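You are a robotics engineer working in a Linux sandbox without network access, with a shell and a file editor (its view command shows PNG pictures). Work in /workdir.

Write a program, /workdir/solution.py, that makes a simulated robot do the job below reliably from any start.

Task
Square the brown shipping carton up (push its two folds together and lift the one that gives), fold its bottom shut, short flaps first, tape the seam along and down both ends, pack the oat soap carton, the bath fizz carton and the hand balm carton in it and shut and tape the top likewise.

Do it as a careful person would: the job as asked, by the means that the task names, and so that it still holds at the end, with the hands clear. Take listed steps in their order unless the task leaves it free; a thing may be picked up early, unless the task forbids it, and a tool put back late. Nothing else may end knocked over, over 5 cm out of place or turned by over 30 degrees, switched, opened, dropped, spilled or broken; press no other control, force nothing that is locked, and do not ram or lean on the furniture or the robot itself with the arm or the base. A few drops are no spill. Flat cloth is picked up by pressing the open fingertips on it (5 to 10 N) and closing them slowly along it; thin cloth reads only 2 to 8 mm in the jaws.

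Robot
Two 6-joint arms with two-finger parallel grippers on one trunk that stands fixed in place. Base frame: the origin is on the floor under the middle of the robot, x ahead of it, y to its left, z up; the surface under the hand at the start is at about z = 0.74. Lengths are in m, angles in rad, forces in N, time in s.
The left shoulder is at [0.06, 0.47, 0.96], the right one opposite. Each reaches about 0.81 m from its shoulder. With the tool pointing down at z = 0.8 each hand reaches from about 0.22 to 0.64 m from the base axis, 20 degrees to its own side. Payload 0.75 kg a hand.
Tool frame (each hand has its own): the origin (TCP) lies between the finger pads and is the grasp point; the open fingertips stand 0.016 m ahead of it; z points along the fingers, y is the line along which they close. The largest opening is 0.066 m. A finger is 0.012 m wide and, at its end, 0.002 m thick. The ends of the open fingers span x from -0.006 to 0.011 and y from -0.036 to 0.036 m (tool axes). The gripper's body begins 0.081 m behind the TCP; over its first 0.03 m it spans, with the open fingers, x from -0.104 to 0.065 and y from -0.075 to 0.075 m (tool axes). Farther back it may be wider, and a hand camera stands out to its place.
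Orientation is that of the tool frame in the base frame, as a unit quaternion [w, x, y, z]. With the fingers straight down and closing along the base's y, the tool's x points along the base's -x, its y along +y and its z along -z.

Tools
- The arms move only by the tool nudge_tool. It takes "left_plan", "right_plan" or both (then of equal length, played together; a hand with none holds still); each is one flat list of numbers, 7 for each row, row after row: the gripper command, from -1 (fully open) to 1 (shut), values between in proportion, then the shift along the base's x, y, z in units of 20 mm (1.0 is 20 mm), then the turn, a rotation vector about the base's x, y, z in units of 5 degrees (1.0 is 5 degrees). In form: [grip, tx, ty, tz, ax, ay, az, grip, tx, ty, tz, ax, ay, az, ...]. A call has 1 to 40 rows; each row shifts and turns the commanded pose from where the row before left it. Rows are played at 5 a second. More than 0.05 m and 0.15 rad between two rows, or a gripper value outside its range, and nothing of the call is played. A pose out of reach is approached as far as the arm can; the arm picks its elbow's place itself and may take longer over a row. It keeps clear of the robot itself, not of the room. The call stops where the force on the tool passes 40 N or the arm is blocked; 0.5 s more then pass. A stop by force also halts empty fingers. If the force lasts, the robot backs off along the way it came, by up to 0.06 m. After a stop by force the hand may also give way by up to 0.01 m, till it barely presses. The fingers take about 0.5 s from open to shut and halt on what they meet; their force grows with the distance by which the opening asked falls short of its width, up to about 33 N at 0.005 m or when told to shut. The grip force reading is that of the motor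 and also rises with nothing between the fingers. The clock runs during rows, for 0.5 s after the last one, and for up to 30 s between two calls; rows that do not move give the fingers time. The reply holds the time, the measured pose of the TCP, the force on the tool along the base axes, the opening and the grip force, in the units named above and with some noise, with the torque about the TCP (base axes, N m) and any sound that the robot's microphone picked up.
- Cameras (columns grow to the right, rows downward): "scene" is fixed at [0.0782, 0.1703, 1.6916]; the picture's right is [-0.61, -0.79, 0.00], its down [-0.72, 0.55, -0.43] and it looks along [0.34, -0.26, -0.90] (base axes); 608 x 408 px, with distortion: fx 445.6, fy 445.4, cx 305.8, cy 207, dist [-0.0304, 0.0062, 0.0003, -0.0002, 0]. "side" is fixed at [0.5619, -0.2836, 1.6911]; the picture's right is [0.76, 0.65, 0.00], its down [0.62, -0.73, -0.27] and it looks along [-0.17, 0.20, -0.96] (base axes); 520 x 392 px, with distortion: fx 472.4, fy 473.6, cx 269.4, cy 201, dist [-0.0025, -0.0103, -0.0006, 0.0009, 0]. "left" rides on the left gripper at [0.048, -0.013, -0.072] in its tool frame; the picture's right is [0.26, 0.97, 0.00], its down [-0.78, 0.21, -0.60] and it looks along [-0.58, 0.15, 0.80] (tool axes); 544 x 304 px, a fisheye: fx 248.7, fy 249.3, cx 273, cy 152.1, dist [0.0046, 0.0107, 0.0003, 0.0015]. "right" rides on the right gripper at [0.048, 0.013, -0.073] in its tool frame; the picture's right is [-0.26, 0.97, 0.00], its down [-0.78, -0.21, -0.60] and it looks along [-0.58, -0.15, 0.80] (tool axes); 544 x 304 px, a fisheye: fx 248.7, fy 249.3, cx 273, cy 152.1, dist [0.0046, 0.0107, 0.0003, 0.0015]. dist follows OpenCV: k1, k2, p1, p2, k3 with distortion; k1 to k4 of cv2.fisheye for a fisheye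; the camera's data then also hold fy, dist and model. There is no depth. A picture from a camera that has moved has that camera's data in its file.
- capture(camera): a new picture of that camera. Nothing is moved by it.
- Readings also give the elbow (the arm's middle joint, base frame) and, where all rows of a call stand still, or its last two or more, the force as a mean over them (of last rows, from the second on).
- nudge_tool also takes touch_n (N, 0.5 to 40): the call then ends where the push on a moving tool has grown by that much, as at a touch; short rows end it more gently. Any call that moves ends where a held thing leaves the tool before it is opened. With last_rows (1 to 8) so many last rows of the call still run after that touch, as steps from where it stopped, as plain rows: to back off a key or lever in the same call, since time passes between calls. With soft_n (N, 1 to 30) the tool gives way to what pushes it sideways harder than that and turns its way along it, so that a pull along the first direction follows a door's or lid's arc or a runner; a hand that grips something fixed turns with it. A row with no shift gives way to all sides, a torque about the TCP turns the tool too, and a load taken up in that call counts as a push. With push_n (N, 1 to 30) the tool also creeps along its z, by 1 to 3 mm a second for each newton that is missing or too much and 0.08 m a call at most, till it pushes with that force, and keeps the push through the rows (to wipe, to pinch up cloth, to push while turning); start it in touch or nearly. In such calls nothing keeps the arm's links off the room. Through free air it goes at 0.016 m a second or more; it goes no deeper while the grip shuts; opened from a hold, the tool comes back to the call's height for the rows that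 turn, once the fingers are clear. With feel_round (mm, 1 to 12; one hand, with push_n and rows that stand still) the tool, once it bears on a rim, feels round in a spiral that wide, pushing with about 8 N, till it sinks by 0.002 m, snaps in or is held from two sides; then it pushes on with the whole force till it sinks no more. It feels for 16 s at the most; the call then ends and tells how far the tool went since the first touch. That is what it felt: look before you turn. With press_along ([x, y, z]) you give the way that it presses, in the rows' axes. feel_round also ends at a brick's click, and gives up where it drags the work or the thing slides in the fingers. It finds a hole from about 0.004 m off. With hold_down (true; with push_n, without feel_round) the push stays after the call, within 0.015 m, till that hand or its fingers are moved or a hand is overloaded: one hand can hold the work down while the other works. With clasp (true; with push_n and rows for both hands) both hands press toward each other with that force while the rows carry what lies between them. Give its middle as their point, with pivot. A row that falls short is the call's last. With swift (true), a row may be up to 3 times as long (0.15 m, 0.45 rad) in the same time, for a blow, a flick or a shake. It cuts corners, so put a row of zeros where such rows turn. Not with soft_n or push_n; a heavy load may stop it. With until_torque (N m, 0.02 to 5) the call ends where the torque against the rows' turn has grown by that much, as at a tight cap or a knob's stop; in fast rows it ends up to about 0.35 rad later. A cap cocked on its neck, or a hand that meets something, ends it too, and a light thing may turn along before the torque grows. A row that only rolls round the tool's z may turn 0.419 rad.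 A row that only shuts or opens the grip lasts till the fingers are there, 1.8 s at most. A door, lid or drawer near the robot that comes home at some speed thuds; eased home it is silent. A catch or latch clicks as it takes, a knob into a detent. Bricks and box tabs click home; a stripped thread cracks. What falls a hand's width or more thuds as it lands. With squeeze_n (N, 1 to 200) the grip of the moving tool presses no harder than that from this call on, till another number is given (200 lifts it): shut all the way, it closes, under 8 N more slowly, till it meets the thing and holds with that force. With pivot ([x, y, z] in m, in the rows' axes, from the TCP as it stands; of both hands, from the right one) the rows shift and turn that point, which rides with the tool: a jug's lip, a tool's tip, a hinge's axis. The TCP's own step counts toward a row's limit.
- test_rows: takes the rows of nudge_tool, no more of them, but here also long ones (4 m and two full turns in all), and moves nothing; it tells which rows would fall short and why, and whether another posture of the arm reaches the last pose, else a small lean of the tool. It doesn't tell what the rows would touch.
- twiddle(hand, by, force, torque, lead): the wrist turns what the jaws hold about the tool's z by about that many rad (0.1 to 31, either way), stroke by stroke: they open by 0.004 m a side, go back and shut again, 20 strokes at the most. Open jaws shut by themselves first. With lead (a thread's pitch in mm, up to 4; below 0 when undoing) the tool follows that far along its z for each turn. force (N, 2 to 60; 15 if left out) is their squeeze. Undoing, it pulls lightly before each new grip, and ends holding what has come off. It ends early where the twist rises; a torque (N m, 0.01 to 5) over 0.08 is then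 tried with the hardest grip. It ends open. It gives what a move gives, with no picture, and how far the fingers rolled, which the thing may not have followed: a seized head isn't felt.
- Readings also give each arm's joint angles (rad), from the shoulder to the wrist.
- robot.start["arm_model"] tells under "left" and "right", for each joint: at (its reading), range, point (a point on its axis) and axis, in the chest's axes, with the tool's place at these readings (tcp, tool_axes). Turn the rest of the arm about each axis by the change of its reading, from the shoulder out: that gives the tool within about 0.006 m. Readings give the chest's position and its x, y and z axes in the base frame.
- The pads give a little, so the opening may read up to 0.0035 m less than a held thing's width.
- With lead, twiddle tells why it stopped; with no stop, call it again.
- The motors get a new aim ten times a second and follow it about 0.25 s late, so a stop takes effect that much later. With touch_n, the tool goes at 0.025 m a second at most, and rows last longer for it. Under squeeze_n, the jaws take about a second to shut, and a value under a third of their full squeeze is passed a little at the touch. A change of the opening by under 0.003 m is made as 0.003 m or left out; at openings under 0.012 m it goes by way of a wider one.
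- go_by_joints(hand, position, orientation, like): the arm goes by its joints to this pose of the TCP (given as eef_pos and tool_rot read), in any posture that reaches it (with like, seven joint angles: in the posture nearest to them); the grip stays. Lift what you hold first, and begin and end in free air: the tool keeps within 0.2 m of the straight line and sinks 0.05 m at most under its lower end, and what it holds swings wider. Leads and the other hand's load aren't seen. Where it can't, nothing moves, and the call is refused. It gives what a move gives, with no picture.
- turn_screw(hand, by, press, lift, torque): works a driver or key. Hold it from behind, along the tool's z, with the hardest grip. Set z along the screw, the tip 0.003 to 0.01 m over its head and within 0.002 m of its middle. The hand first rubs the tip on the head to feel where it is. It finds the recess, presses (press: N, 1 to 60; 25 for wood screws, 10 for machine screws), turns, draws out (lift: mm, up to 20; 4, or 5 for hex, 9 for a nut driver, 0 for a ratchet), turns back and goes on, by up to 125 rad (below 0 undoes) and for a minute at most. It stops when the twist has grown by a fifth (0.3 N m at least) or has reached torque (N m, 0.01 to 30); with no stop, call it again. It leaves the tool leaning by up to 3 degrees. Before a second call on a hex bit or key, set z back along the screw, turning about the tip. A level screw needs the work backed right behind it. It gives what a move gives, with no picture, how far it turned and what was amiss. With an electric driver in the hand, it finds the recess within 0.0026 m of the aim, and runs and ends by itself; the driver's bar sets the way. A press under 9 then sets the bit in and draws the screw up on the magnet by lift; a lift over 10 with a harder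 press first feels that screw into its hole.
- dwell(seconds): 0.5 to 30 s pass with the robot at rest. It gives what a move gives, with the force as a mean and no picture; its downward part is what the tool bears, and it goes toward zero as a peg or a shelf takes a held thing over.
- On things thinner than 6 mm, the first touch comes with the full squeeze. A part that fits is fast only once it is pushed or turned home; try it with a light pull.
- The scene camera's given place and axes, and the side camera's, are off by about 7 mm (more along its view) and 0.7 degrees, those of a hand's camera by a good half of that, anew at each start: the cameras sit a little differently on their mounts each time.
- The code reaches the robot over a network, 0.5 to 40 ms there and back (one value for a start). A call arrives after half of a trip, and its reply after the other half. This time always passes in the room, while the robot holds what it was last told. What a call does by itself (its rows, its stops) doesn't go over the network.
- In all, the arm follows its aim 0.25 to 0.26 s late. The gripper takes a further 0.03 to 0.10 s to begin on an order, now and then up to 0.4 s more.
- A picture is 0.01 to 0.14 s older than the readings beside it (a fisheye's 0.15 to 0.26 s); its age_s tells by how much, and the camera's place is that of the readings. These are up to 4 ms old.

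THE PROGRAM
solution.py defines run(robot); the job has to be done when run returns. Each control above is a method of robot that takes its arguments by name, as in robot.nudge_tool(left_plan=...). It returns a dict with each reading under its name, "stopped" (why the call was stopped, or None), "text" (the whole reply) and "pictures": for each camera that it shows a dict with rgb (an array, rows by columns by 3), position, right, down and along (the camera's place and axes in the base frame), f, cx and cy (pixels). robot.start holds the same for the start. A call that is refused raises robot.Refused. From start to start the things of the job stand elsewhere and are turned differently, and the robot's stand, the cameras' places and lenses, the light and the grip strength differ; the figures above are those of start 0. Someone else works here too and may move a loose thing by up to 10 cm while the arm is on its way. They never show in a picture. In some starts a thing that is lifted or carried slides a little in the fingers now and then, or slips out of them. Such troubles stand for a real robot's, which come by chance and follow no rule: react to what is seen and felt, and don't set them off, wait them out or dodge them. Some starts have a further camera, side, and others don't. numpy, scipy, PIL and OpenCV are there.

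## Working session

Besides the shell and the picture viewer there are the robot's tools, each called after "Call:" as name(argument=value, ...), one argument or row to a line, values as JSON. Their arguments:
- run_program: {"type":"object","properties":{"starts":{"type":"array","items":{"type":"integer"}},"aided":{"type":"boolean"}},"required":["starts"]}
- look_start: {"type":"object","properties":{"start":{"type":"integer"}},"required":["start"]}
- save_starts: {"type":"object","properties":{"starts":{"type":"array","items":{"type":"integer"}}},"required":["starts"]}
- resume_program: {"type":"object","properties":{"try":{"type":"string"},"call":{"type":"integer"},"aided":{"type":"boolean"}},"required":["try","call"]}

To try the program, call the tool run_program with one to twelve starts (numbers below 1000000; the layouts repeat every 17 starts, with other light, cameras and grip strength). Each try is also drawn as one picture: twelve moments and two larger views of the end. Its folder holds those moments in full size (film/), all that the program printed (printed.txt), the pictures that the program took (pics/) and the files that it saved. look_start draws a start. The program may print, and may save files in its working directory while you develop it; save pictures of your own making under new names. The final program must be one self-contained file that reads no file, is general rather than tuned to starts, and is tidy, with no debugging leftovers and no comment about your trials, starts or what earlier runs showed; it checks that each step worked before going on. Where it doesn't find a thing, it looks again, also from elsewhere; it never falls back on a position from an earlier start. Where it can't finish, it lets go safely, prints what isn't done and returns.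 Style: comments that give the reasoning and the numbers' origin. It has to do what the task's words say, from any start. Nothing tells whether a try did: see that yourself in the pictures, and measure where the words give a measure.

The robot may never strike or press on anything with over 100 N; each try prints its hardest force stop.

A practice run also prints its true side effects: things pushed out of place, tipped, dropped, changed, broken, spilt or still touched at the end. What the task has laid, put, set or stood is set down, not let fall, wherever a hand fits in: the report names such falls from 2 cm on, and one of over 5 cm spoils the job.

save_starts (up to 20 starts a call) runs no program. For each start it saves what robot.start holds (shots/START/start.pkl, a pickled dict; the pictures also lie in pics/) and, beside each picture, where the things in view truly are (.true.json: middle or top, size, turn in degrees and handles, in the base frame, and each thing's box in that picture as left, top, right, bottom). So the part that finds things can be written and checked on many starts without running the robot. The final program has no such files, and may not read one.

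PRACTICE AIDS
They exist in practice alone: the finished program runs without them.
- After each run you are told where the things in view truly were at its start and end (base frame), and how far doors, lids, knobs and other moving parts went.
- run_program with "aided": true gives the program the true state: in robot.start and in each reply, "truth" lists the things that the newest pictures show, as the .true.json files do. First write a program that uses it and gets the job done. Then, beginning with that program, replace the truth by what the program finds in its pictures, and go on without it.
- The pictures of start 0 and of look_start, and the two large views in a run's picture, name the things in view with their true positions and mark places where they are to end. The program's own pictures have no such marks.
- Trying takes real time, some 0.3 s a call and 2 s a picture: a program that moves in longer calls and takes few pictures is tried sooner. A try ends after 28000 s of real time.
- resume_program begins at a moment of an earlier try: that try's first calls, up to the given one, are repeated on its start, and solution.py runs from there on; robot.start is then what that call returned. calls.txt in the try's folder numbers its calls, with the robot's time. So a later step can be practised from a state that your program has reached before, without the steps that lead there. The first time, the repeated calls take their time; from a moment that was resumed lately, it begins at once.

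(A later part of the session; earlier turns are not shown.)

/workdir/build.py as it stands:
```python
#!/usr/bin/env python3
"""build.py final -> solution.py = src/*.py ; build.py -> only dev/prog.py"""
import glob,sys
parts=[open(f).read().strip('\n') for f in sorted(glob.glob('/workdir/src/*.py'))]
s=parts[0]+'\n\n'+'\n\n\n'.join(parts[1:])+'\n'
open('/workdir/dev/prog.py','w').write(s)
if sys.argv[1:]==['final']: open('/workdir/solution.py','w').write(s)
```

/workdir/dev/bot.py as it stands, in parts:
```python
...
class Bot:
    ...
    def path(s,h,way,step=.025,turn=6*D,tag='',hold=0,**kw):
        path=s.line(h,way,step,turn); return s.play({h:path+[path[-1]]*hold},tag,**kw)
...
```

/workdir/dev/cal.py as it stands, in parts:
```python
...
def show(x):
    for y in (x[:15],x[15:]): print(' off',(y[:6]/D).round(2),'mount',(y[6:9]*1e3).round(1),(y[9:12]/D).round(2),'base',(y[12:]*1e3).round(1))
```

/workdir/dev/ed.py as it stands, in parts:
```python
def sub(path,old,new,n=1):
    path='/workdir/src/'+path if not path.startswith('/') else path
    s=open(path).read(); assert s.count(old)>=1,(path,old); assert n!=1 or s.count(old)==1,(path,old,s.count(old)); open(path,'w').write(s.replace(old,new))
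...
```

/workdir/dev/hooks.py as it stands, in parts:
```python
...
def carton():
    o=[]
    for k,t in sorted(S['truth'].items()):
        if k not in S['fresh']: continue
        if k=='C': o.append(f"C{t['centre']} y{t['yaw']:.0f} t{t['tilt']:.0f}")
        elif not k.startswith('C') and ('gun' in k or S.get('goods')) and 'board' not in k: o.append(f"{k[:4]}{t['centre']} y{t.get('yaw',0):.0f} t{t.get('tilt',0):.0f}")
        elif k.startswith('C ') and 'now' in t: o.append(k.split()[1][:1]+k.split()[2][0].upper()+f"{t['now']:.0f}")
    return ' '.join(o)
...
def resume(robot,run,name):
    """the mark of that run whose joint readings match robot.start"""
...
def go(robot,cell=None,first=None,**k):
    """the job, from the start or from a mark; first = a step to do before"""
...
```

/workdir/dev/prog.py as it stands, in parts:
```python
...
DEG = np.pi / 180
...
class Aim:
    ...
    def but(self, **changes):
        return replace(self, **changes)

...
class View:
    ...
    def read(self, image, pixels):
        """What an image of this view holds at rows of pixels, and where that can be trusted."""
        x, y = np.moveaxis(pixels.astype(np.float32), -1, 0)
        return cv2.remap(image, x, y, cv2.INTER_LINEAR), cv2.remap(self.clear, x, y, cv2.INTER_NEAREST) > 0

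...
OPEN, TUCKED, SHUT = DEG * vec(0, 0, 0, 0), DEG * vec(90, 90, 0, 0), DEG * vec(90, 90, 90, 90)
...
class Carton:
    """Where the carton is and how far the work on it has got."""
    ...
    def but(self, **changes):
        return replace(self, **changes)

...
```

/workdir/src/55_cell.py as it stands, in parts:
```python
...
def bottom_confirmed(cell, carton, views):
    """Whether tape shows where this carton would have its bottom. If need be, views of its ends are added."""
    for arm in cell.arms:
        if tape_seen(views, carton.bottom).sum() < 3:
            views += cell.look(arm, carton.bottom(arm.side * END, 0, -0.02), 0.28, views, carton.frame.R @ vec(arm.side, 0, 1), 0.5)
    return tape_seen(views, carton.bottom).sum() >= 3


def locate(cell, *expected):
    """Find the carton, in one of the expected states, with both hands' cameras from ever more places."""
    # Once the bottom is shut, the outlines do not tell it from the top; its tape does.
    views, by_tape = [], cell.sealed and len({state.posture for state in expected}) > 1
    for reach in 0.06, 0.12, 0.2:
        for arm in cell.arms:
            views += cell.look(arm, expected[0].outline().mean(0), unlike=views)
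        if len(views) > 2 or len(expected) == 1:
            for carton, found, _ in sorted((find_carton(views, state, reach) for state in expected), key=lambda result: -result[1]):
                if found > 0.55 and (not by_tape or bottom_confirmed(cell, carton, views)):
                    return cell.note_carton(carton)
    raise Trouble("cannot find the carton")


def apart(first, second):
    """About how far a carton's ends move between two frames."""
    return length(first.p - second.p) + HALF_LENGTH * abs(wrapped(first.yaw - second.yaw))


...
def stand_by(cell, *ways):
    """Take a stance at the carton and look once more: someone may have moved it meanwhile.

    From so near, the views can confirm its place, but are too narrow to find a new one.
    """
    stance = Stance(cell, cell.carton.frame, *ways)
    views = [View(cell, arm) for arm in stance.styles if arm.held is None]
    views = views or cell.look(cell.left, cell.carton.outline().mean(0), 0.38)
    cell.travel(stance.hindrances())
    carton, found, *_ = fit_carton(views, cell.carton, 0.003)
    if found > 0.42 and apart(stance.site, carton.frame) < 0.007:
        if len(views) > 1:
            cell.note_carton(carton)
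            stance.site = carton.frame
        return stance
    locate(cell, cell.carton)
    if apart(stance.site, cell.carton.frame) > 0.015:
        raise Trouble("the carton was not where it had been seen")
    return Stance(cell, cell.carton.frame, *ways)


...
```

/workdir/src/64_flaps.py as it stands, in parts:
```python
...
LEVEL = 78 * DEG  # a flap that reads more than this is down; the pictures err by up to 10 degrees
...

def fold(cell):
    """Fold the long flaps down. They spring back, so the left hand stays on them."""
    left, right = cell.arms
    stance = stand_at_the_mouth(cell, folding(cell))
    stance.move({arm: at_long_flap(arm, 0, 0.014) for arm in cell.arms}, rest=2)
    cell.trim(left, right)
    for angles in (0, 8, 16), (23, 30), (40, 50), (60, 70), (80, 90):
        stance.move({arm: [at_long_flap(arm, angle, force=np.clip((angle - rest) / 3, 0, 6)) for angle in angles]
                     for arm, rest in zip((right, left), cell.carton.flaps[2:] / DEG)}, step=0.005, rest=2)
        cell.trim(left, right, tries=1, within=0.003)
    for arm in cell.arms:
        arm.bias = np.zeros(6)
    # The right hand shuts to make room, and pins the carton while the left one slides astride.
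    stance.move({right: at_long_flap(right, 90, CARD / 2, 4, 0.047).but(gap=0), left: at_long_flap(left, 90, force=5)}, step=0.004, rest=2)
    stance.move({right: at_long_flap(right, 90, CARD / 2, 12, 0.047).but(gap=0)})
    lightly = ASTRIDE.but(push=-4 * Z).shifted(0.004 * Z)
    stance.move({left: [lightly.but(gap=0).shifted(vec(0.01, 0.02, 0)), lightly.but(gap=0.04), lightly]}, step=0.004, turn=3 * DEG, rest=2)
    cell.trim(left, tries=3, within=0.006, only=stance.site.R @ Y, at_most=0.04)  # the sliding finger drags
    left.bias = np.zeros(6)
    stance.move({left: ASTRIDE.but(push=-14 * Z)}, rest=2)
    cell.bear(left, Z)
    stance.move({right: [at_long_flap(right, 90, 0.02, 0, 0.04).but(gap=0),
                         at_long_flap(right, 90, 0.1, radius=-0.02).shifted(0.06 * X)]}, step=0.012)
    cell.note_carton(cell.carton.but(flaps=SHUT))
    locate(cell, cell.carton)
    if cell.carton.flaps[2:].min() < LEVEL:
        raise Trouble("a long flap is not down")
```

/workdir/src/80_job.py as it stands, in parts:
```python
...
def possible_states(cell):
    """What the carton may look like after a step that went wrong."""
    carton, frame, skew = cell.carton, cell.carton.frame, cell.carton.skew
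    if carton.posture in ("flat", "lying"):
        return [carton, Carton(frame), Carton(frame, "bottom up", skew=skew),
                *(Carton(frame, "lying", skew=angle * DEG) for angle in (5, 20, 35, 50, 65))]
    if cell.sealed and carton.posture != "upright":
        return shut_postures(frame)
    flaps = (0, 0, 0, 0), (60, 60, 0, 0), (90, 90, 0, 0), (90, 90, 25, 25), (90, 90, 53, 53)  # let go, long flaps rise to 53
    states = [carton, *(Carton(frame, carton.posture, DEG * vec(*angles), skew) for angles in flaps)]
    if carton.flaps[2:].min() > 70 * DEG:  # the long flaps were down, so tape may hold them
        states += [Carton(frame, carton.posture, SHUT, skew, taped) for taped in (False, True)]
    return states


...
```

```bash
cd /workdir/dev && cat > /tmp/e1.py <<'EOF'
exec(open('/workdir/dev/ed.py').read())
sub('55_cell.py', '''                if found > 0.55 and (not by_tape or bottom_confirmed(cell, carton, views)):
''', '''                # Hands and tape hide edges. In the end fewer will do, if they bear out the place that was expected.
                enough = 0.45 if reach == 0.2 and apart(carton.frame, expected[0].frame) < 0.015 else 0.55
                if found > enough and (not by_tape or bottom_confirmed(cell, carton, views)):
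''')
sub('64_flaps.py', '''def fold(cell):
''', '''def shut_states(cell):
    """The carton with its upper flaps down. Once a strip of tape was begun, their edges may not show."""
    return [cell.carton.but(flaps=SHUT, taped=taped) for taped in {False, cell.strips[cell.carton.posture] > 0}]


def fold(cell):
''')
sub('64_flaps.py', '''    locate(cell, cell.carton)
    if cell.carton.flaps[2:].min() < LEVEL:''', '''    locate(cell, *shut_states(cell))
    if cell.carton.flaps[2:].min() < LEVEL:''')
sub('80_job.py', '''    if carton.flaps[2:].min() > 70 * DEG:  # the long flaps were down, so tape may hold them
        states += [Carton(frame, carton.posture, SHUT, skew, taped) for taped in (False, True)]
    return states
''', '''    return states + shut_states(cell) if cell.strips[carton.posture] else states
''')
EOF
cat ed.py; python3 /tmp/e1.py && cd .. && ./build.py && cat dev/hooks.py
```

```text
def sub(path,old,new,n=1):
    path='/workdir/src/'+path if not path.startswith('/') else path
    s=open(path).read(); assert s.count(old)>=1,(path,old); assert n!=1 or s.count(old)==1,(path,old,s.count(old)); open(path,'w').write(s.replace(old,new))
def between(path,a,b,new):
    """replace from the start of a up to the start of b"""
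    path='/workdir/src/'+path if not path.startswith('/') else path
    s=open(path).read(); assert s.count(a)==1,(a,s.count(a)); i=s.index(a); j=s.index(b,i) if b else len(s); open(path,'w').write(s[:i]+new+s[j:])
"""dev only: logging, saved views, marks"""
import prog,pickle,time,os,traceback,sys
from prog import *
np.set_printoptions(precision=4,suppress=True,linewidth=200)
S=dict(n=0,truth={},fresh=set(),t=0,views=0)
LOG=open('log.txt','a')
def log(*a): print(*a,file=LOG); LOG.flush()
def f(v,n=0): return '['+' '.join(f'{a:.{n}f}' for a in np.atleast_1d(v))+']'
def state(a): return f"{a.name[0]}{f(a.tip,3)} e{f(-a.miss[:3]*1e3)}{f(turn_of(a.frame.R@a.aim.R.T)/DEG)} F{f(a.force)} w{a.gap*1e3:.0f}"
def who():
    fr=sys._getframe(2)
    while fr.f_code.co_name in('move','_split','call','travel','follow','roll_to','trim','grip','park','__init__','<lambda>','<genexpr>','<listcomp>') and fr.f_back: fr=fr.f_back
    return f'{fr.f_code.co_name}:{fr.f_lineno}'
def carton():
    o=[]
    for k,t in sorted(S['truth'].items()):
        if k not in S['fresh']: continue
        if k=='C': o.append(f"C{t['centre']} y{t['yaw']:.0f} t{t['tilt']:.0f}")
        elif not k.startswith('C') and ('gun' in k or S.get('goods')) and 'board' not in k: o.append(f"{k[:4]}{t['centre']} y{t.get('yaw',0):.0f} t{t.get('tilt',0):.0f}")
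        elif k.startswith('C ') and 'now' in t: o.append(k.split()[1][:1]+k.split()[2][0].upper()+f"{t['now']:.0f}")
    return ' '.join(o)
_call=Rig.call
def call(s,control,**k):
    w=who()
    try: r=_call(s,control,**k)
    except Trouble as e: log('REFUSED',w,e); raise
    S['n']+=1; S['t']=r.get('time',S['t']); S['fresh']=set()
    for t in r.get('truth') or []: n=t['name'].replace('brown shipping carton','C').strip(); S['truth'][n]=t; S['fresh'].add(n)
    arms=[a for a in s.arms if a.name+'_plan' in k or k.get('hand')==a.name]
    extra=[l for l in r['text'].split('\n') if not l.startswith(('left_','right_','chest','time','left joints','right joints','stop'))] if control!='capture' else [carton()]
    log(f"#{S['n']} {control[:2]} {w} t{S['t']:.0f}",' | '.join(state(a) for a in arms),r.get('stopped') or '',*extra)
    if control=='nudge_tool' and S.get('watch') and any(w.startswith(x) for x in S['watch']):
        p=_call(s,'capture',camera='scene'); S['n']+=1; cv2.imwrite(f"s{S['n']:04d}.png",p['pictures']['scene']['rgb'][...,::-1]); S['fresh']=set()
        for t in p.get('truth') or []: n=t['name'].replace('brown shipping carton','C').strip(); S['truth'][n]=t; S['fresh'].add(n)
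        T=truth_site(S['truth'],s.carton.posture); M=s.carton.mouth; R=s.right; g=S['truth'].get('red tape gun')
        log(f"      {S['n']} C",f(s.carton.frame.local(T.p)[:2]*1e3),f"{wrapped(T.yaw-M.yaw,np.pi)/DEG:.0f} t{S['truth']['C']['tilt']:.0f}",*[x for x in carton().split() if x[:2] in ('lW','bT','fT','lT','rT')],'R',f(M.local(R.frame(*R.contact))*1e3),f(R.force@M.R),'L',f(M.local(s.left.tip)*1e3),f(s.left.force@M.R),
            *(['gun err',f((g['centre']-(R.frame@gun_grip(*s.hanging))(-.1448,.0503,0))@M.R*1e3),f((g['handles'][0]-(R.frame@gun_grip(*s.hanging))(-.238,.033,0))@M.R*1e3)] if R.held is not None and g else []))
    return r
Rig.call=call
Rig.__getstate__=lambda s:{k:v for k,v in s.__dict__.items() if k!='robot'}
_init=View.__init__
def init(s,rig,arm,*a,**k):
    _init(s,rig,arm,*a,**k); s.truth={n:S['truth'][n] for n in S['fresh']}; s.n=S['n']; s.lag=(arm.q-arm.wanted,arm.slack.copy()); s.miss=arm.tip-arm.aim.tip
    pickle.dump(s,open(f"v{S['n']:04d}_{arm.name}.pkl",'wb'))
View.__init__=init
def peek(rig,cam='scene'):
    r=rig.call('capture',camera=cam); cv2.imwrite(f"s{S['n']:04d}.png",r['pictures'][cam]['rgb'][...,::-1])
def mark(name,obj): log(f"MARK {name} call {S['n']}"); pickle.dump((obj,{k:v for k,v in S.items() if k in('n','truth','fresh','t')}),open(f'mark_{name}.pk','wb'))
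def unmark(path):
    obj,s=pickle.load(open(path,'rb')); S.update(s); return obj
import glob,contextlib
def resume(robot,run,name):
    """the mark of that run whose joint readings match robot.start"""
    best=None
    for p in glob.glob(f'/workdir/runs/{run}*/mark_{name}.pk'):
        c,s=pickle.load(open(p,'rb'))
        d=sum(np.abs(np.delete(robot.start[a.name+'_joint angles'],2)-a.angles).sum() for a in c.arms)
        if best is None or d<best[0]: best=(d,c,s,p)
    d,c,s,p=best; S.update(s); c.robot=robot; log('resume',p,round(d,4)); assert d<.05
    c.things['platform']=Rig(robot).things['platform']
    return modern(c)
def modern(c):
    if hasattr(c,'arms') and not hasattr(c,'strips'): c.strips=Counter()
    for a in getattr(c,'arms',()):
        a.load=a.load or NO_LOAD; a.accepted=a.aim,a.wanted,a.ordered,a.slack
    return c
@contextlib.contextmanager
def guard(cell):
    try: yield
    except Trouble as e: log('TROUBLE',e); print('TROUBLE',e)
_fc=prog.find_carton
def truth_site(T,posture):
    t=T.get('C')
    if not t: return None
    F=on_table(*t['centre'][:2],t['yaw']*DEG)
    return F if posture in('flat','lying') else F@Frame((.077 if posture=='bottom up' else -.077)*Y,np.eye(3))
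def find_carton(views,expected,*a,**k):
    t=time.time(); r=_fc(views,expected,*a,**k); c=r[0]; T=truth_site(S['truth'],c.posture)
    log(f"   find {c.posture} n{len(views)} {a} found {r[1]:.2f} at {f(c.frame.p[:2]*1e3)} {c.frame.yaw/DEG:.1f} off {f(expected.frame.local(c.frame.p)[:2]*1e3)} {wrapped(c.frame.yaw-expected.frame.yaw)/DEG:.1f}",f"truth {f(T.local(c.frame.p)[:2]*1e3)} {wrapped(c.frame.yaw-T.yaw,np.pi)/DEG:.1f}" if T else '',f'h{r[2]*1e3:.1f} skew {c.skew/DEG:.1f} flaps {f(c.flaps/DEG)} {time.time()-t:.1f}s'); return r
prog.find_carton=find_carton
_fit=prog.fit_carton
def fit_carton(views,guess,spread):
    r=_fit(views,guess,spread); c=r[0]
    if spread<.005:
        T=truth_site(S['truth'],c.posture)
        log(f"   confirm {c.posture} found {r[1]:.2f} off {f(guess.frame.local(c.frame.p)[:2]*1e3,1)} {wrapped(c.frame.yaw-guess.frame.yaw)/DEG:.1f}",f"truth {f(T.local(c.frame.p)[:2]*1e3)} {wrapped(c.frame.yaw-T.yaw,np.pi)/DEG:.1f}" if T else '')
    return r
prog.fit_carton=fit_carton
_hg=prog.hold_gun
def hold_gun(cell):
    try: return _hg(cell)
    finally: log('   grip',f(np.r_[cell.hanging[0],np.array(cell.hanging[1:])*1e3],1))
prog.hold_gun=hold_gun

_st=prog.still_there
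def still_there(view,frame,shape,name):
    try: r=_st(view,frame,shape,name)
    except Trouble:
        n,fd,_=fit(lambda *n:(frame@Frame(vec(*n[:3]),Rz(n[3]))).world(shape),np.zeros(4),(.003,.003,.001,DEG),tones([view]),(12,8,5,3)); log('   NOT there',name,f(n*1e3,1),round(fd,2)); raise
    t=S['truth'].get(name); log('   there',name[:4],f(frame.local(r.p)*1e3,1),f"{wrapped(r.yaw-frame.yaw)/DEG:.1f}",*(['truth',f((r.p-t['centre'])*1e3),f"{wrapped(r.yaw-t['yaw']*DEG,np.pi)/DEG:.1f}"] if t else [])); return r
prog.still_there=still_there
T0=time.time()
def _print(*a): log('PRINT',*a); print(f"[#{S['n']} t{S['t']:.0f}]",*a)
def attempt(what,step,cell):
    name=getattr(step,'__name__','pack'); log('STEP',what,name,f'wall {time.time()-T0:.0f}s')
    if S.get('stop') and S['stop'](what,name,cell): mark('stop',cell); raise SystemExit
    try: step(cell); ok=True
    except Trouble as e: _print(f'Trouble while {what}: {e}'); ok=False; S['troubles']=S.get('troubles',0)+1
    except Exception: log(traceback.format_exc()); print(traceback.format_exc()[-400:]); mark('bug',cell); raise SystemExit
    peek(cell); mark(f"{S['n']}",cell)
    if S.get('troubles',0)>S.get('patience',4): raise SystemExit
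    return ok
prog.attempt=attempt
def go(robot,cell=None,first=None,**k):
    """the job, from the start or from a mark; first = a step to do before"""
    S['troubles']=0; S.update(k); prog.print=_print
    def once(r,C=prog.Cell): prog.Cell=C; return cell
    try:
        if first and not attempt('first',first,cell): attempt('first',recover,cell)
        if cell: prog.Cell=once
        prog.run(robot)
    except SystemExit: print('stopped at',S['n'])
    print(f"calls {S['n']} t {S['t']:.0f} wall {time.time()-T0:.0f}")
for _n in ('tuck','fold','fetch_gun','run_tape'):
    def _w(cell,_f=getattr(prog,_n),_n=_n): _f(cell); log('DID',_n); mark(f"{S['n']}",cell)
    setattr(prog,_n,_w)
_sm=Stance.move
def _split(s,ways,**k):
    n=max(len(listed(w)) for w in ways.values())
    if not S.get('split') or n<2 or not any(sys._getframe(i).f_code.co_name in S['split'] for i in (2,3)): return _sm(s,ways,**k)
    for i in range(n): _sm(s,{a:listed(w)[i] for a,w in ways.items()},**{**k,'rest':k.get('rest',1) if i==n-1 else 0})
Stance.move=_split
```

```bash
cd /workdir && cat src/20_arm.py
```

```text
# ======================================================================================
# The arms
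# ======================================================================================

# Link lengths and joint ranges are those of robot.start["arm_model"]. The reading's third
# joint is fixed at zero and left out. All poses in this program are of the fingertips.
UPPER_ARM = vec(0.0595, 0, 0.3)
FOREARM, WRIST_TO_TIP, TCP_TO_TIP = 0.3, 0.216, 0.016
CRANK = np.arctan2(UPPER_ARM[0], UPPER_ARM[2])
LOWEST = vec(-3.054, -1.815, CRANK + 10 * DEG, -3.054, -1.833, -3.054)  # elbow never straight
HIGHEST = vec(3.054, 1.222, 3.107, 3.054, 2.199, 3.054)
SWING = vec(0.5, 0.5, 0.4, 0.2, 0.2, 0.12)  # about how far the hand moves for each joint's radian
WIDEST = 0.066

# The joints act as springs with dry friction. STIFFNESS (N m per rad) is the force reading
# over the joints' lag; DRAG is the lag that is left after a move in free air.
STIFFNESS = vec(68, 220, 260, 54, 86, 13)
DRAG = vec(0.2, 0.5, 0.4, 0.1, 0.2, 0.1) * DEG
SAG = 8.0  # the arms also droop as if this weight hung from the wrist
# The weight of such an arm, lumped at elbow, wrist and fingertips, and the torque (N m) that
# the shoulder can just lift. A stretched arm with the tape gun in its hand exceeds that.
OWN_WEIGHT, STALL = vec(8.6, 8.2, 3.2), 10.1
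NO_LOAD = np.zeros(3), 0.0
A_TOUCH = 13  # newtons: more than the force reading jumps in free air, when the friction changes sides

# The right gripper, measured in pictures, in mm from the fingertips along the tool's axes.
# The left one is its mirror image.
GRIPPER = np.vstack([Block(vec(*low) / 1000, vec(*high) / 1000).skin() for low, high in (
    ((-35, -75, -118), (30, 75, -97)),     # finger rail
    ((30, 0, -114), (65, 28, -78)),        # hand camera
    ((-42, -25, -151), (20, 25, -116)),    # motor
    ((-122, -28, -154), (-40, 28, -114)),  # bracket with a second, larger camera
    ((-30, -36, -231), (30, 36, -151)))])  # wrist
# One finger: a chisel of 12 x 2 mm that swells to 56 x 26 mm over its first 54 mm.
FINGER = np.array([(side * (0.006 + 0.022 * swell), back * (0.002 + 0.024 * swell), -depth)
                   for depth in np.arange(0, 0.098, 0.009)
                   for swell in [min(1, depth / 0.054)]
                   for side in (-1, 0, 1) for back in (0, 1)])
SLEEVE = 0.028 * Rz(np.arange(8) * np.pi / 4) @ X  # a ring round the forearm

# Where the hand cameras nominally sit, in the same axes (from the cameras' own data).
MOUNT = {"left": Frame(vec(0.048, -0.013, -0.089), turned([-0.544, -0.419, 1.264])),
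         "right": Frame(vec(0.048, 0.013, -0.089), turned([-0.448, -0.583, 1.760]))}


@dataclass(frozen=True)
class Aim:
    """What a hand is to do: fingertip place, tool axes, opening, and a force to exert."""

    tip: np.ndarray
    R: np.ndarray
    gap: float = 0.0
    push: np.ndarray = field(default_factory=lambda: np.zeros(3))

    def but(self, **changes):
        return replace(self, **changes)

    def shifted(self, step):
        return replace(self, tip=self.tip + step)

    def toward(self, other, part):
        return Aim(self.tip + part * (other.tip - self.tip),
                   turned(part * turn_of(other.R @ self.R.T)) @ self.R,
                   self.gap + part * (other.gap - self.gap),
                   self.push + part * (other.push - self.push))

    def within(self, frame, swivel=0.0, spin=0.0):
        """This aim was given in `frame`; the same in the base frame. The hand may also be
        turned (degrees) about the upright through its tips, and about its own axis."""
        R = Rz(swivel * DEG) @ self.R @ Rz(spin * DEG) if swivel or spin else self.R
        return Aim(frame(*self.tip), frame.R @ R, self.gap, frame.R @ self.push)


class Arm:
    """One arm: its kinematics, its calibration, its last readings and its last order."""

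    def __init__(self, name):
        self.name = name
        self.side = 1 if name == "right" else -1  # also the end of the carton that it works at
        self.shoulder = vec(0.06, -0.47 * self.side, 0.96)
        # Six joint offsets, the camera's shift and turn on its mount, the base's shift.
        self.errors = np.zeros(15)
        self.slack = np.zeros(6)    # -1 to 1: which way each joint's friction last resisted
        self.bias = np.zeros(6)     # correction of place and turn, found by `Rig.trim`
        self.contact = np.zeros(3)  # the point that does the work, in the tool's axes
        self.load = NO_LOAD         # (middle in the tool's axes, weight) of a held thing
        self.held = None            # points on it, in the tool's axes
        self.cargo = None           # its name
        self.put_back = None        # a function that takes it back to where it lay
        self.aim = self.wanted = self.ordered = self.accepted = None
        self.angles = self.residue = self.force = self.gap = None

    # ---- kinematics

    def links(self, q, nominal=False):
        """Fingertip frame, then a point on each joint's axis and that axis."""
        shoulder = self.shoulder if nominal else self.shoulder + self.errors[12:]
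        upper = Rz(self.side * q[0]) @ Ry(q[1])
        fore = upper @ Ry(q[2])
        rolled = fore @ Rz(self.side * q[3])
        R = rolled @ Ry(q[4]) @ Rz(self.side * q[5])
        elbow = shoulder + upper @ UPPER_ARM
        wrist = elbow + FOREARM * fore[:, 2]
        points = np.array([shoulder, shoulder, elbow, elbow, wrist, wrist])
        axes = np.array([self.side * Z, upper[:, 1], upper[:, 1], self.side * fore[:, 2],
                         rolled[:, 1], self.side * R[:, 2]])
        return Frame(wrist + WRIST_TO_TIP * R[:, 2], R), points, axes

    def jacobian(self, q, point):
        _, points, axes = self.links(q)
        return np.vstack([np.cross(axes, point - points).T, axes.T])

    def solve(self, tip, R, bend=1):
        """Joint angles for one pose or many. `bend` is the sign of the wrist's bend."""
        x, y, z = np.moveaxis(tip - WRIST_TO_TIP * R[..., 2] - self.shoulder - self.errors[12:], -1, 0)
        upper, out = length(UPPER_ARM), np.hypot(x, y)
        cosine = (out ** 2 + z ** 2 - upper ** 2 - FOREARM ** 2) / (2 * upper * FOREARM)
        elbow = np.arccos(np.clip(cosine, -1, 1))
        waist = np.arctan2(y, x)
        lift = np.arctan2(out, z) - np.arctan2(FOREARM * np.sin(elbow), upper + FOREARM * np.cos(elbow))
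        M = Ry(-lift - elbow) @ Rz(-waist) @ R
        return np.stack([self.side * waist, lift - CRANK, elbow + CRANK,
                         self.side * np.arctan2(bend * M[..., 1, 2], bend * M[..., 0, 2]),
                         bend * np.arccos(np.clip(M[..., 2, 2], -1, 1)),
                         self.side * np.arctan2(bend * M[..., 2, 1], -bend * M[..., 2, 0])], -1)

    def room(self, q):
        """The least angle left to a joint's end, or to a straight wrist (which is singular)."""
        read = q - self.errors[:6]
        return min(np.min(read - LOWEST), np.min(HIGHEST - read), np.min(np.abs(read[..., 4])))

    def comfortable(self, q):
        """Whether a posture is fit to be chosen freely. A nearly straight elbow can snap through."""
        return self.room(q) > 5 * DEG and q[2] > CRANK + 35 * DEG

    def reserve(self, q, load):
        """The torque that the shoulder has left for lifting."""
        hand, points, axes = self.links(q)
        levers = np.vstack([points[2], points[4], hand.p, hand(*load[0])]) - points[0]
        return STALL - np.r_[OWN_WEIGHT, load[1]] @ np.cross(Z, levers) @ axes[1]

    def best_bend(self, aims):
        """The room along a path, and the bend that gives it. A joint that jumps has none.
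        With 12 degrees of room, the present bend is kept."""
        tips, turns = np.array([a.tip for a in aims]), np.array([a.R for a in aims])
        paths = {bend: self.solve(tips, turns, bend) for bend in (self.bend, -self.bend)}
        return max(((-1 if (np.abs(np.diff(q, axis=0)) > np.pi / 2).any() else self.room(q), bend) for bend, q in paths.items()),
                   key=lambda choice: min(choice[0], 12 * DEG))

    def shape(self, q, gap, held, bare=0.0):
        """Points on forearm, gripper and what it holds, without the fingers' first `bare` m."""
        hand, (_, _, elbow, _, wrist, _), axes = self.links(q)
        finger = FINGER[FINGER[:, 2] <= -bare] + gap / 2 * Y
        own = [GRIPPER * (1, self.side, 1), finger, finger * (1, -1, 1)]
        if held is not None:
            own.append(held)
        ring = SLEEVE @ axes_from(axes[3], axes[2]).T
        forearm = np.linspace(elbow, wrist, 12)[:, None] + ring
        return np.vstack([hand.world(np.vstack(own)), forearm.reshape(-1, 3)])

    def cloud(self):
        """The arm's present shape, ready for asking distances."""
        return cKDTree(self.shape(self.q, self.gap, self.held))

    # ---- readings

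    def take(self, reply):
        self.angles = np.delete(reply[self.name + "_joint angles"], 2)
        tcp = self.links(self.angles, nominal=True)[0](0, 0, -TCP_TO_TIP)
        self.residue = reply[self.name + "_eef_pos"] - tcp  # the place is read more finely
        self.force = np.array(reply[self.name + "_wrist_force"])
        self.gap = reply[self.name + "_width"]

    @property
    def q(self):
        return self.angles + self.errors[:6]

    @property
    def frame(self):
        hand = self.links(self.q)[0]
        return Frame(hand.p + self.residue, hand.R)

    @property
    def tip(self):
        return self.frame.p

    @property
    def bend(self):
        return 1 if self.wanted[4] >= 0 else -1

    @property
    def miss(self):
        """How far the working point and the tool's turn are from the aim."""
        place = Frame(self.aim.tip, self.aim.R)(*self.contact) - self.frame(*self.contact)
        return np.r_[place, turn_of(self.aim.R @ self.frame.R.T)]

    @property
    def busy(self):
        return self.aim.push.any()

    def accept_pose(self):
        """After a stop, the robot's order is the pose that the arm has reached."""
        self.aim = Aim(self.tip, self.frame.R, self.aim.gap if self.aim else min(self.gap, WIDEST))
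        self.wanted, self.ordered = self.q, self.links(self.angles, nominal=True)[0]
        self.bias, self.slack = np.zeros(6), np.zeros(6)
        self.accepted = self.aim, self.wanted, self.ordered, self.slack

    def forget_held(self):
        self.contact, self.load = np.zeros(3), NO_LOAD
        self.held = self.cargo = self.put_back = None

    # ---- orders

    def order(self, aim, bend=None):
        """The joint angles and the pose to ask for, so that the true hand does `aim`."""
        R = turned(self.bias[3:]) @ aim.R
        tip = aim.tip + self.bias[:3] + (aim.R - R) @ self.contact
        q = min((self.solve(tip, R, b) for b in ([bend] if bend else [1, -1])),
                key=lambda option: np.abs(option - self.wanted).sum())
        # A force comes from winding the joints' springs up by its torque. The robot takes a
        # lag of 0.13 rad for a blocked arm.
        forces = (self.contact, aim.push), (-WRIST_TO_TIP * Z, SAG * Z), (self.load[0], self.load[1] * Z)
        torque = sum(force @ self.jacobian(q, tip + R @ point)[:3] for point, force in forces)
        q = q + np.clip(torque / STIFFNESS, -0.105, 0.105)
        # Friction changes sides within the first quarter of a degree of a joint's move.
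        self.slack = np.clip(self.slack + (q - self.wanted) / (0.25 * DEG), -1, 1)
        self.aim, self.wanted = aim, q
        angles = q - self.errors[:6] + self.slack * DRAG
        self.ordered = self.links(angles, nominal=True)[0]
        return angles, self.ordered


def listed(way):
    return way if isinstance(way, list) else [way]


def tcp_of(frame):
    return frame(0, 0, -TCP_TO_TIP)


def parked(arm):
    """High up and out at the side, where a hand is in nobody's way; and the wrist's bend there."""
    return Aim(vec(0.3, -0.45 * arm.side, 1.03), DOWN, arm.aim.gap), 1


class Rig:
    """Both arms, and the blocks that they have to keep clear of."""

    def __init__(self, robot):
        self.robot = robot
        self.left, self.right = self.arms = Arm("left"), Arm("right")
        self.sounds = ""
        self.random = np.random.default_rng(0)
        # The robot's platform overhangs the table, 0.1 m higher, up to x = 0.183.
        self.things = {"table": [Block((0, -1, 0.5), (1.2, 1, TABLE))],
                       "platform": [Block((-0.25, -0.65, 0.77), (0.186, 0.65, 0.842))]}
        for arm in self.arms:
            arm.take(robot.start)
            arm.accept_pose()

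    def blocks(self, *without):
        return [b for name, blocks in self.things.items() if name not in without for b in blocks]

    def other(self, arm):
        return self.left if arm is self.right else self.right

    def call(self, control, **arguments):
        """Use one of the robot's controls, and keep the arms' orders in step with the robot's."""
        try:
            reply = getattr(self.robot, control)(**arguments)
        except self.robot.Refused as why:
            for arm in self.arms:
                arm.aim, arm.wanted, arm.ordered, arm.slack = arm.accepted
            raise Refusal(f"the robot refused a move: {why}") from None
        self.sounds += "".join(line for line in reply["text"].split("\n") if "heard" in line)
        if "left_eef_pos" not in reply:
            return reply
        for arm in self.arms:
            arm.take(reply)
            aim, bias = arm.aim, arm.bias
            if reply["stopped"] or f"{arm.name} hand out of reach" in reply["text"]:
                arm.accept_pose()
            if arm.name + "_plan" not in arguments and arguments.get("hand") != arm.name:
                arm.aim, arm.bias = aim, bias  # a bystander takes its aim up again
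            arm.accepted = arm.aim, arm.wanted, arm.ordered, arm.slack
        for arm in self.arms:
            # Nothing that is carried is under 19 mm thick.
            if arm.held is not None and (arm.gap < 0.012 or f"({arm.name} hand): the held thing" in (reply["stopped"] or "")):
                name, points = arm.cargo, arm.frame.world(arm.held)
                self.things[name] = [Block(vec(*points.min(0)[:2], TABLE), vec(*points.max(0)[:2], TABLE + 0.06))]
                arm.forget_held()
                raise Trouble(f"the {name} slipped out of the {arm.name} hand")
        return reply

    def move(self, ways, step=0.02, turn=5 * DEG, rest=1, **options):
        """Lead one hand or both through aims, {arm: aim or list of aims}, in straight lines.

        A row takes 0.2 s, so `step` and `turn` set the speed; `rest` rows stand still at the end.
        """
        ways = {arm: [arm.aim] + listed(way) for arm, way in ways.items()}
        rows = []
        for legs in zip(*(zip(way, way[1:]) for way in ways.values())):
            count = 1 + int(max(max(length(b.tip - a.tip) / step, length(turn_of(b.R @ a.R.T)) / turn,
                                    length(b.push - a.push) / 3) for a, b in legs) - 1e-6)
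            rows += [[a.toward(b, (k + 1) / count) for a, b in legs] for k in range(count)]
        rows += rows[-1:] * rest
        while rows:
            plans, sent = {arm: [] for arm in ways}, []
            while rows and len(sent) < 34:  # a call takes 40 rows at the most
                sent += self.add_row(plans, rows[0]) * [rows.pop(0)]
            stopped = self.call("nudge_tool", **{a.name + "_plan": p for a, p in plans.items()}, **options)["stopped"]
            if stopped:
                for arm in self.arms:
                    if arm.busy:  # the stop has taken its force off as well
                        self.move({arm: arm.aim}, rest=0)
                # The robot also stops when a flap that was only pinched leaves the fingers.
                if "held thing" not in stopped:
                    raise Trouble(stopped)
                row = re.search(r"row (\d+)", stopped)
                rows[:0] = sent[int(row[1]):] if row else []

    @staticmethod
    def add_row(plans, aims):
        """Add a row for each hand, in nudge_tool's units. Returns into how many it had to be cut."""
        steps = []
        for arm, aim in zip(plans, aims):
            before = arm.ordered
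            after = arm.order(aim)[1]
            steps.append((tcp_of(after) - tcp_of(before), turn_of(after.R @ before.R.T)))
        count = 1 + int(max(max(length(shift) / 0.045, length(turn) / 0.14) for shift, turn in steps))
        for plan, aim, (shift, turn) in zip(plans.values(), aims, steps):
            grip = np.clip(1 - 2 * aim.gap / WIDEST, -1, 1)
            plan += [float(n) for n in (grip, *shift / count / 0.02, *turn / count / (5 * DEG))] * count
        return count

    def trim(self, *arms, tries=2, within=0.0015, only=None, at_most=0.025):
        """Correct the orders by what the hands still miss; `only` along one direction or two."""
        for _ in range(tries):
            todo = []
            for arm in arms:
                miss = arm.miss if only is None else np.r_[np.atleast_2d(only) @ arm.miss[:3] @ np.atleast_2d(only), 0, 0, 0]
                if length(miss[:3]) > at_most:
                    raise Trouble(f"something holds the {arm.name} hand back")
                if length(miss[:3]) > within or length(miss[3:]) > 1 * DEG:
                    arm.bias = arm.bias + miss
                    todo.append(arm)
            if not todo:
                return
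            self.move({arm: arm.aim for arm in todo}, rest=2)

    def bear(self, arm, normal, tries=3):
        """In contact the surface decides where the tips are. Move the order along its normal
        to there, so that the hand presses with just the force of its aim."""
        for _ in range(tries):
            if abs(arm.miss[:3] @ normal) > 0.012:
                raise Trouble(f"the {arm.name} hand does not bear on what it should")
            beyond = -(arm.miss + arm.bias)[:3] @ normal
            if abs(beyond) > 0.0007:
                arm.bias = arm.bias + np.r_[beyond * normal, 0, 0, 0]
                self.move({arm: arm.aim}, rest=2)

    def grip(self, arm, gap, **options):
        self.move({arm: arm.aim.but(gap=gap)}, rest=2, **options)

    # ---- moves through free air

    def travel(self, goals):
        """Take hands to aims, {arm: (aim, bend)}, by their joints and round whatever is in the way.

        The hand with the easier way goes first. If there is none, a free hand makes room.
        """
        waiting, refusals = dict(goals), 0
        free = [arm for arm in self.arms if not arm.busy]
        while waiting:
            routes = ((arm, self.route(arm, *goal, attempts, straight=not refusals))
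                      for attempts in (0, 40, 400) for arm, goal in waiting.items())
            arm, route = next(((arm, route) for arm, route in routes if route), (None, None))
            if route:
                try:
                    self.follow(arm, route, waiting[arm][0].gap)
                    del waiting[arm]
                except Refusal:
                    refusals += 1
                    if refusals > 3:
                        raise
            else:
                arm = next((arm for arm in free if self.other(arm) in waiting), None)
                route = arm and self.route(arm, *parked(arm), 400)
                if not route:
                    raise Trouble("the hands find no free way")
                self.follow(arm, route, arm.aim.gap)
            free = [other for other in free if other is not arm]

    def park(self, *arms):
        self.travel({arm: parked(arm) for arm in arms})

    def follow(self, arm, route, gap):
        if abs(gap - arm.aim.gap) > 0.002:
            self.move({arm: arm.aim.but(gap=gap)}, rest=0)
        arm.bias = np.zeros(6)
        for start, end in zip(route, route[1:]):
            # Short legs keep go_by_joints on the line in joint space that was checked.
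            stops = np.linspace(start, end, 2 + int(np.max(np.abs(end - start) / vec(45, 45, 45, 100, 70, 120) / DEG)))
            for here, there in zip(stops, stops[1:]):
                aims = [Aim(hand.p, hand.R, gap) for hand in (arm.links(q)[0] for q in np.linspace(here, there, 9)[1:])]
                # Rows can go the same way, only not through a straight wrist. They are gentler
                # with a heavy load, and they help out where go_by_joints wants more room than it needs.
                if here[4] * there[4] < 0:
                    self.go_by_joints(arm, aims[-1], np.sign(there[4]))
                elif arm.load[1]:
                    self.move({arm: aims}, step=0.025, turn=7 * DEG, rest=0)
                else:
                    try:
                        self.go_by_joints(arm, aims[-1], np.sign(there[4]))
                    except Refusal:
                        self.move({arm: aims}, step=0.03, turn=7 * DEG)

    def go_by_joints(self, arm, aim, bend):
        angles, ordered = arm.order(aim, bend)
        stopped = self.call("go_by_joints", hand=arm.name, position=tcp_of(ordered).tolist(),
                            orientation=np.roll(Rotation.from_matrix(ordered.R).as_quat(), 1).tolist(),
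                            like=np.insert(angles, 2, 0).tolist())["stopped"]
        if stopped:
            raise Trouble(stopped)

    def route(self, arm, aim, bend, attempts, straight=True):
        """Joint angles from here to an aim: straight if that is free, else over random stations."""
        blocks, neighbour = self.blocks(), self.other(arm).cloud()

        def margins(q):
            # As shares of what is wanted: 25 mm from things, 45 mm from the other arm, 0.5 N m.
            points = arm.shape(q, aim.gap, arm.held)
            return vec(clearance(points, blocks) / 0.025, neighbour.query(points, distance_upper_bound=0.06)[0].min() / 0.045,
                       arm.reserve(q, arm.load) / 0.5)

        start, goal = arm.solve(arm.aim.tip, arm.aim.R, arm.bend), arm.solve(aim.tip, aim.R, bend)
        if arm.room(goal) <= 0 or margins(goal)[1] < 0.33:
            return None
        ends = [(q, margins(q) - 0.12) for q in (start, goal)]

        def passable(a, b):
            # Near an end that has less than the whole margins itself, less will do.
            line = np.linspace(a, b, 3 + int(np.abs(b - a) @ SWING / 0.025))
            return all((margins(q) >= np.min([np.ones(3)] + [own + 1.2 * np.abs(q - end).max() for end, own in ends], 0)).all()
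                       for q in self.random.permutation(line))

        def station(near, scatter):
            hand = arm.links(near)[0]
            inward = (arm.shoulder - hand.p) * (1, 1, 0) * self.random.uniform(0, 0.3) * (arm.reserve(near, arm.load) < 1.5)
            q = arm.solve(hand.p + inward + self.random.uniform(0.03, 0.2) * Z, hand.R, np.sign(near[4]))
            return q + scatter * self.random.normal(size=6) * vec(0.3, 0.2, 0.2, 0.4, 0.3, 0.4)

        if straight and passable(start, goal):
            return [start, goal]
        trees = [[start]], [[goal]]
        for attempt in range(attempts):
            grown, facing = trees[attempt % 2], trees[1 - attempt % 2]
            branch = grown[self.random.integers(len(grown))]
            q = station(branch[-1], min(1.5, attempt / 40))
            x, _, z = arm.links(q)[0].p  # only over the table is the room known
            if len(branch) < 3 and x > 0.14 and z < 1.35 and arm.comfortable(q) and passable(branch[-1], q):
                grown.append(branch + [q])
                for match in sorted(facing, key=len)[:8]:
                    if passable(q, match[-1]):
                        return (branch + [q] + match[::-1])[::1 if attempt % 2 == 0 else -1]
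        return None
```

```bash
cd /workdir && ls runs/092_start120*/mark_* | tail -5; ls runs | tail -8; cat > solution.py <<'EOF'
import sys; sys.path.insert(0,'/workdir/dev')
from hooks import *
def run(robot):
    cell=resume(robot,'092_start120','331')
    go(robot,cell,first=recover,stop=lambda what,name,cell: name=='roll',patience=3,goods=0)
EOF
```

```text
runs/092_start120/mark_501.pk
runs/092_start120/mark_522.pk
runs/092_start120/mark_581.pk
runs/092_start120/mark_588.pk
runs/092_start120/mark_69.pk
092_start119
092_start120
092_start121
092_start123
092_start124
092_start127
092_start129
093_start120
```

Call:
resume_program(
  try="092_start120",
  call=332,
  aided=true,
)

```text
start 120: the program ran to its end; ended at 816 s after 234 calls; force stops 0; side effects: none; picture: runs/094_start120/film.png
truly, at the start (base frame, m): brown shipping carton middle [0.395, -0.142, 0.742], turned -52.0 degrees; oat soap carton middle [0.567, 0.205, 0.764], turned 145.0 degrees; brown shipping carton inside top [0.36, -0.17, 0.818], turned -52.0 degrees; bath fizz carton middle [0.507, 0.147, 0.768], turned 145.0 degrees; hand balm carton middle [0.465, 0.078, 0.765], turned 145.0 degrees; brown shipping carton left bottom flap middle [0.306, -0.167, 0.748], turned to 0.0 degrees (shut 90.0, open 0.0); brown shipping carton left wall middle [0.373, -0.115, 0.748], turned to 2.0 degrees (shut 90.0, open 0.0); brown shipping carton front bottom flap middle [0.325, -0.197, 0.742], turned to 0.0 degrees (shut 90.0, open 0.0); brown shipping carton back bottom flap middle [0.417, -0.315, 0.751], turned to 0.0 degrees (shut 90.0, open 0.0); brown shipping carton back wall middle [0.487, -0.261, 0.751], turned to 178.0 degrees (shut 90.0, open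 0.0); brown shipping carton left top flap middle [0.44, -0.062, 0.748], turned to 0.0 degrees (shut 90.0, open 0.0); brown shipping carton front top flap middle [0.465, -0.088, 0.742], turned to 0.0 degrees (shut 90.0, open 0.0); brown shipping carton right bottom flap middle [0.442, -0.341, 0.744], turned to -0.0 degrees (shut 90.0, open 0.0); brown shipping carton right wall middle [0.509, -0.288, 0.744], turned to 2.0 degrees (shut 90.0, open 0.0); brown shipping carton back top flap middle [0.557, -0.206, 0.751], turned to 0.0 degrees (shut 90.0, open 0.0); green work board middle [0.513, 0.145, 0.744], turned 145.0 degrees
truly, at the end (base frame, m): brown shipping carton middle [0.304, -0.219, 0.866], turned -36.0 degrees; oat soap carton middle [0.567, 0.205, 0.764], turned 145.0 degrees; brown shipping carton inside top [0.349, -0.156, 0.911], turned -36.0 degrees; bath fizz carton middle [0.507, 0.147, 0.768], turned 145.0 degrees; hand balm carton middle [0.465, 0.078, 0.765], turned 145.0 degrees; brown shipping carton left bottom flap middle [0.29, -0.115, 0.912], turned to 91.1 degrees (shut 90.0, open 0.0); brown shipping carton right bottom flap middle [0.411, -0.2, 0.912], turned to 91.5 degrees (shut 90.0, open 0.0); brown shipping carton right wall middle [0.441, -0.223, 0.866], turned to 88.3 degrees (shut 90.0, open 0.0); brown shipping carton left wall middle [0.26, -0.092, 0.866], turned to 88.3 degrees (shut 90.0, open 0.0); brown shipping carton back bottom flap middle [0.375, -0.128, 0.917], turned to 90.4 degrees (shut 90.0, open 0.0); brown shipping carton front bottom flap middle [0.326, -0.188, 0.917], turned to 90.4 degrees (shut 90.0, open 0.0); brown shipping carton back wall middle [0.397, -0.097, 0.866], turned to 91.7 degrees (shut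 90.0, open 0.0); brown shipping carton right top flap middle [0.441, -0.223, 0.782], turned to 0.3 degrees (shut 90.0, open 0.0); brown shipping carton left top flap middle [0.26, -0.092, 0.782], turned to 0.0 degrees (shut 90.0, open 0.0); brown shipping carton front top flap middle [0.304, -0.218, 0.778], turned to 1.2 degrees (shut 90.0, open 0.0); red tape gun middle [0.495, -0.617, 0.769], turned 5.0 degrees
truly, parts that move: brown shipping carton left bottom flap turns from 90 (shut) to 0 (open) degrees: 0 at the start, 0 to 96.7 on the way, 91.1 at the end; brown shipping carton left wall turns from 90 (shut) to 0 (open) degrees: 2 at the start, 2 to 89.3 on the way, 88.3 at the end; brown shipping carton front bottom flap turns from 90 (shut) to 0 (open) degrees: 0 at the start, 0 to 90.6 on the way, 90.4 at the end; brown shipping carton back bottom flap turns from 90 (shut) to 0 (open) degrees: 0 at the start, 0 to 90.4 on the way, 90.4 at the end; brown shipping carton back wall turns from 90 (shut) to 0 (open) degrees: 178 at the start, 90.7 to 178 on the way, 91.7 at the end; brown shipping carton left top flap turns from 90 (shut) to 0 (open) degrees: 0 at the start, 0 to 0 on the way, 0 at the end; brown shipping carton front top flap turns from 90 (shut) to 0 (open) degrees: 0 at the start, 0 to 4.4 on the way, 1.2 at the end; brown shipping carton right bottom flap turns from 90 (shut) to 0 (open) degrees: -0 at the start, -0 to 93.2 on the way, 91.5 at the end
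[#402 t551] Trouble while getting the fallen tape gun back: the tape gun slipped out of the right hand
stopped at 564
calls 564 t 816 wall 479
```

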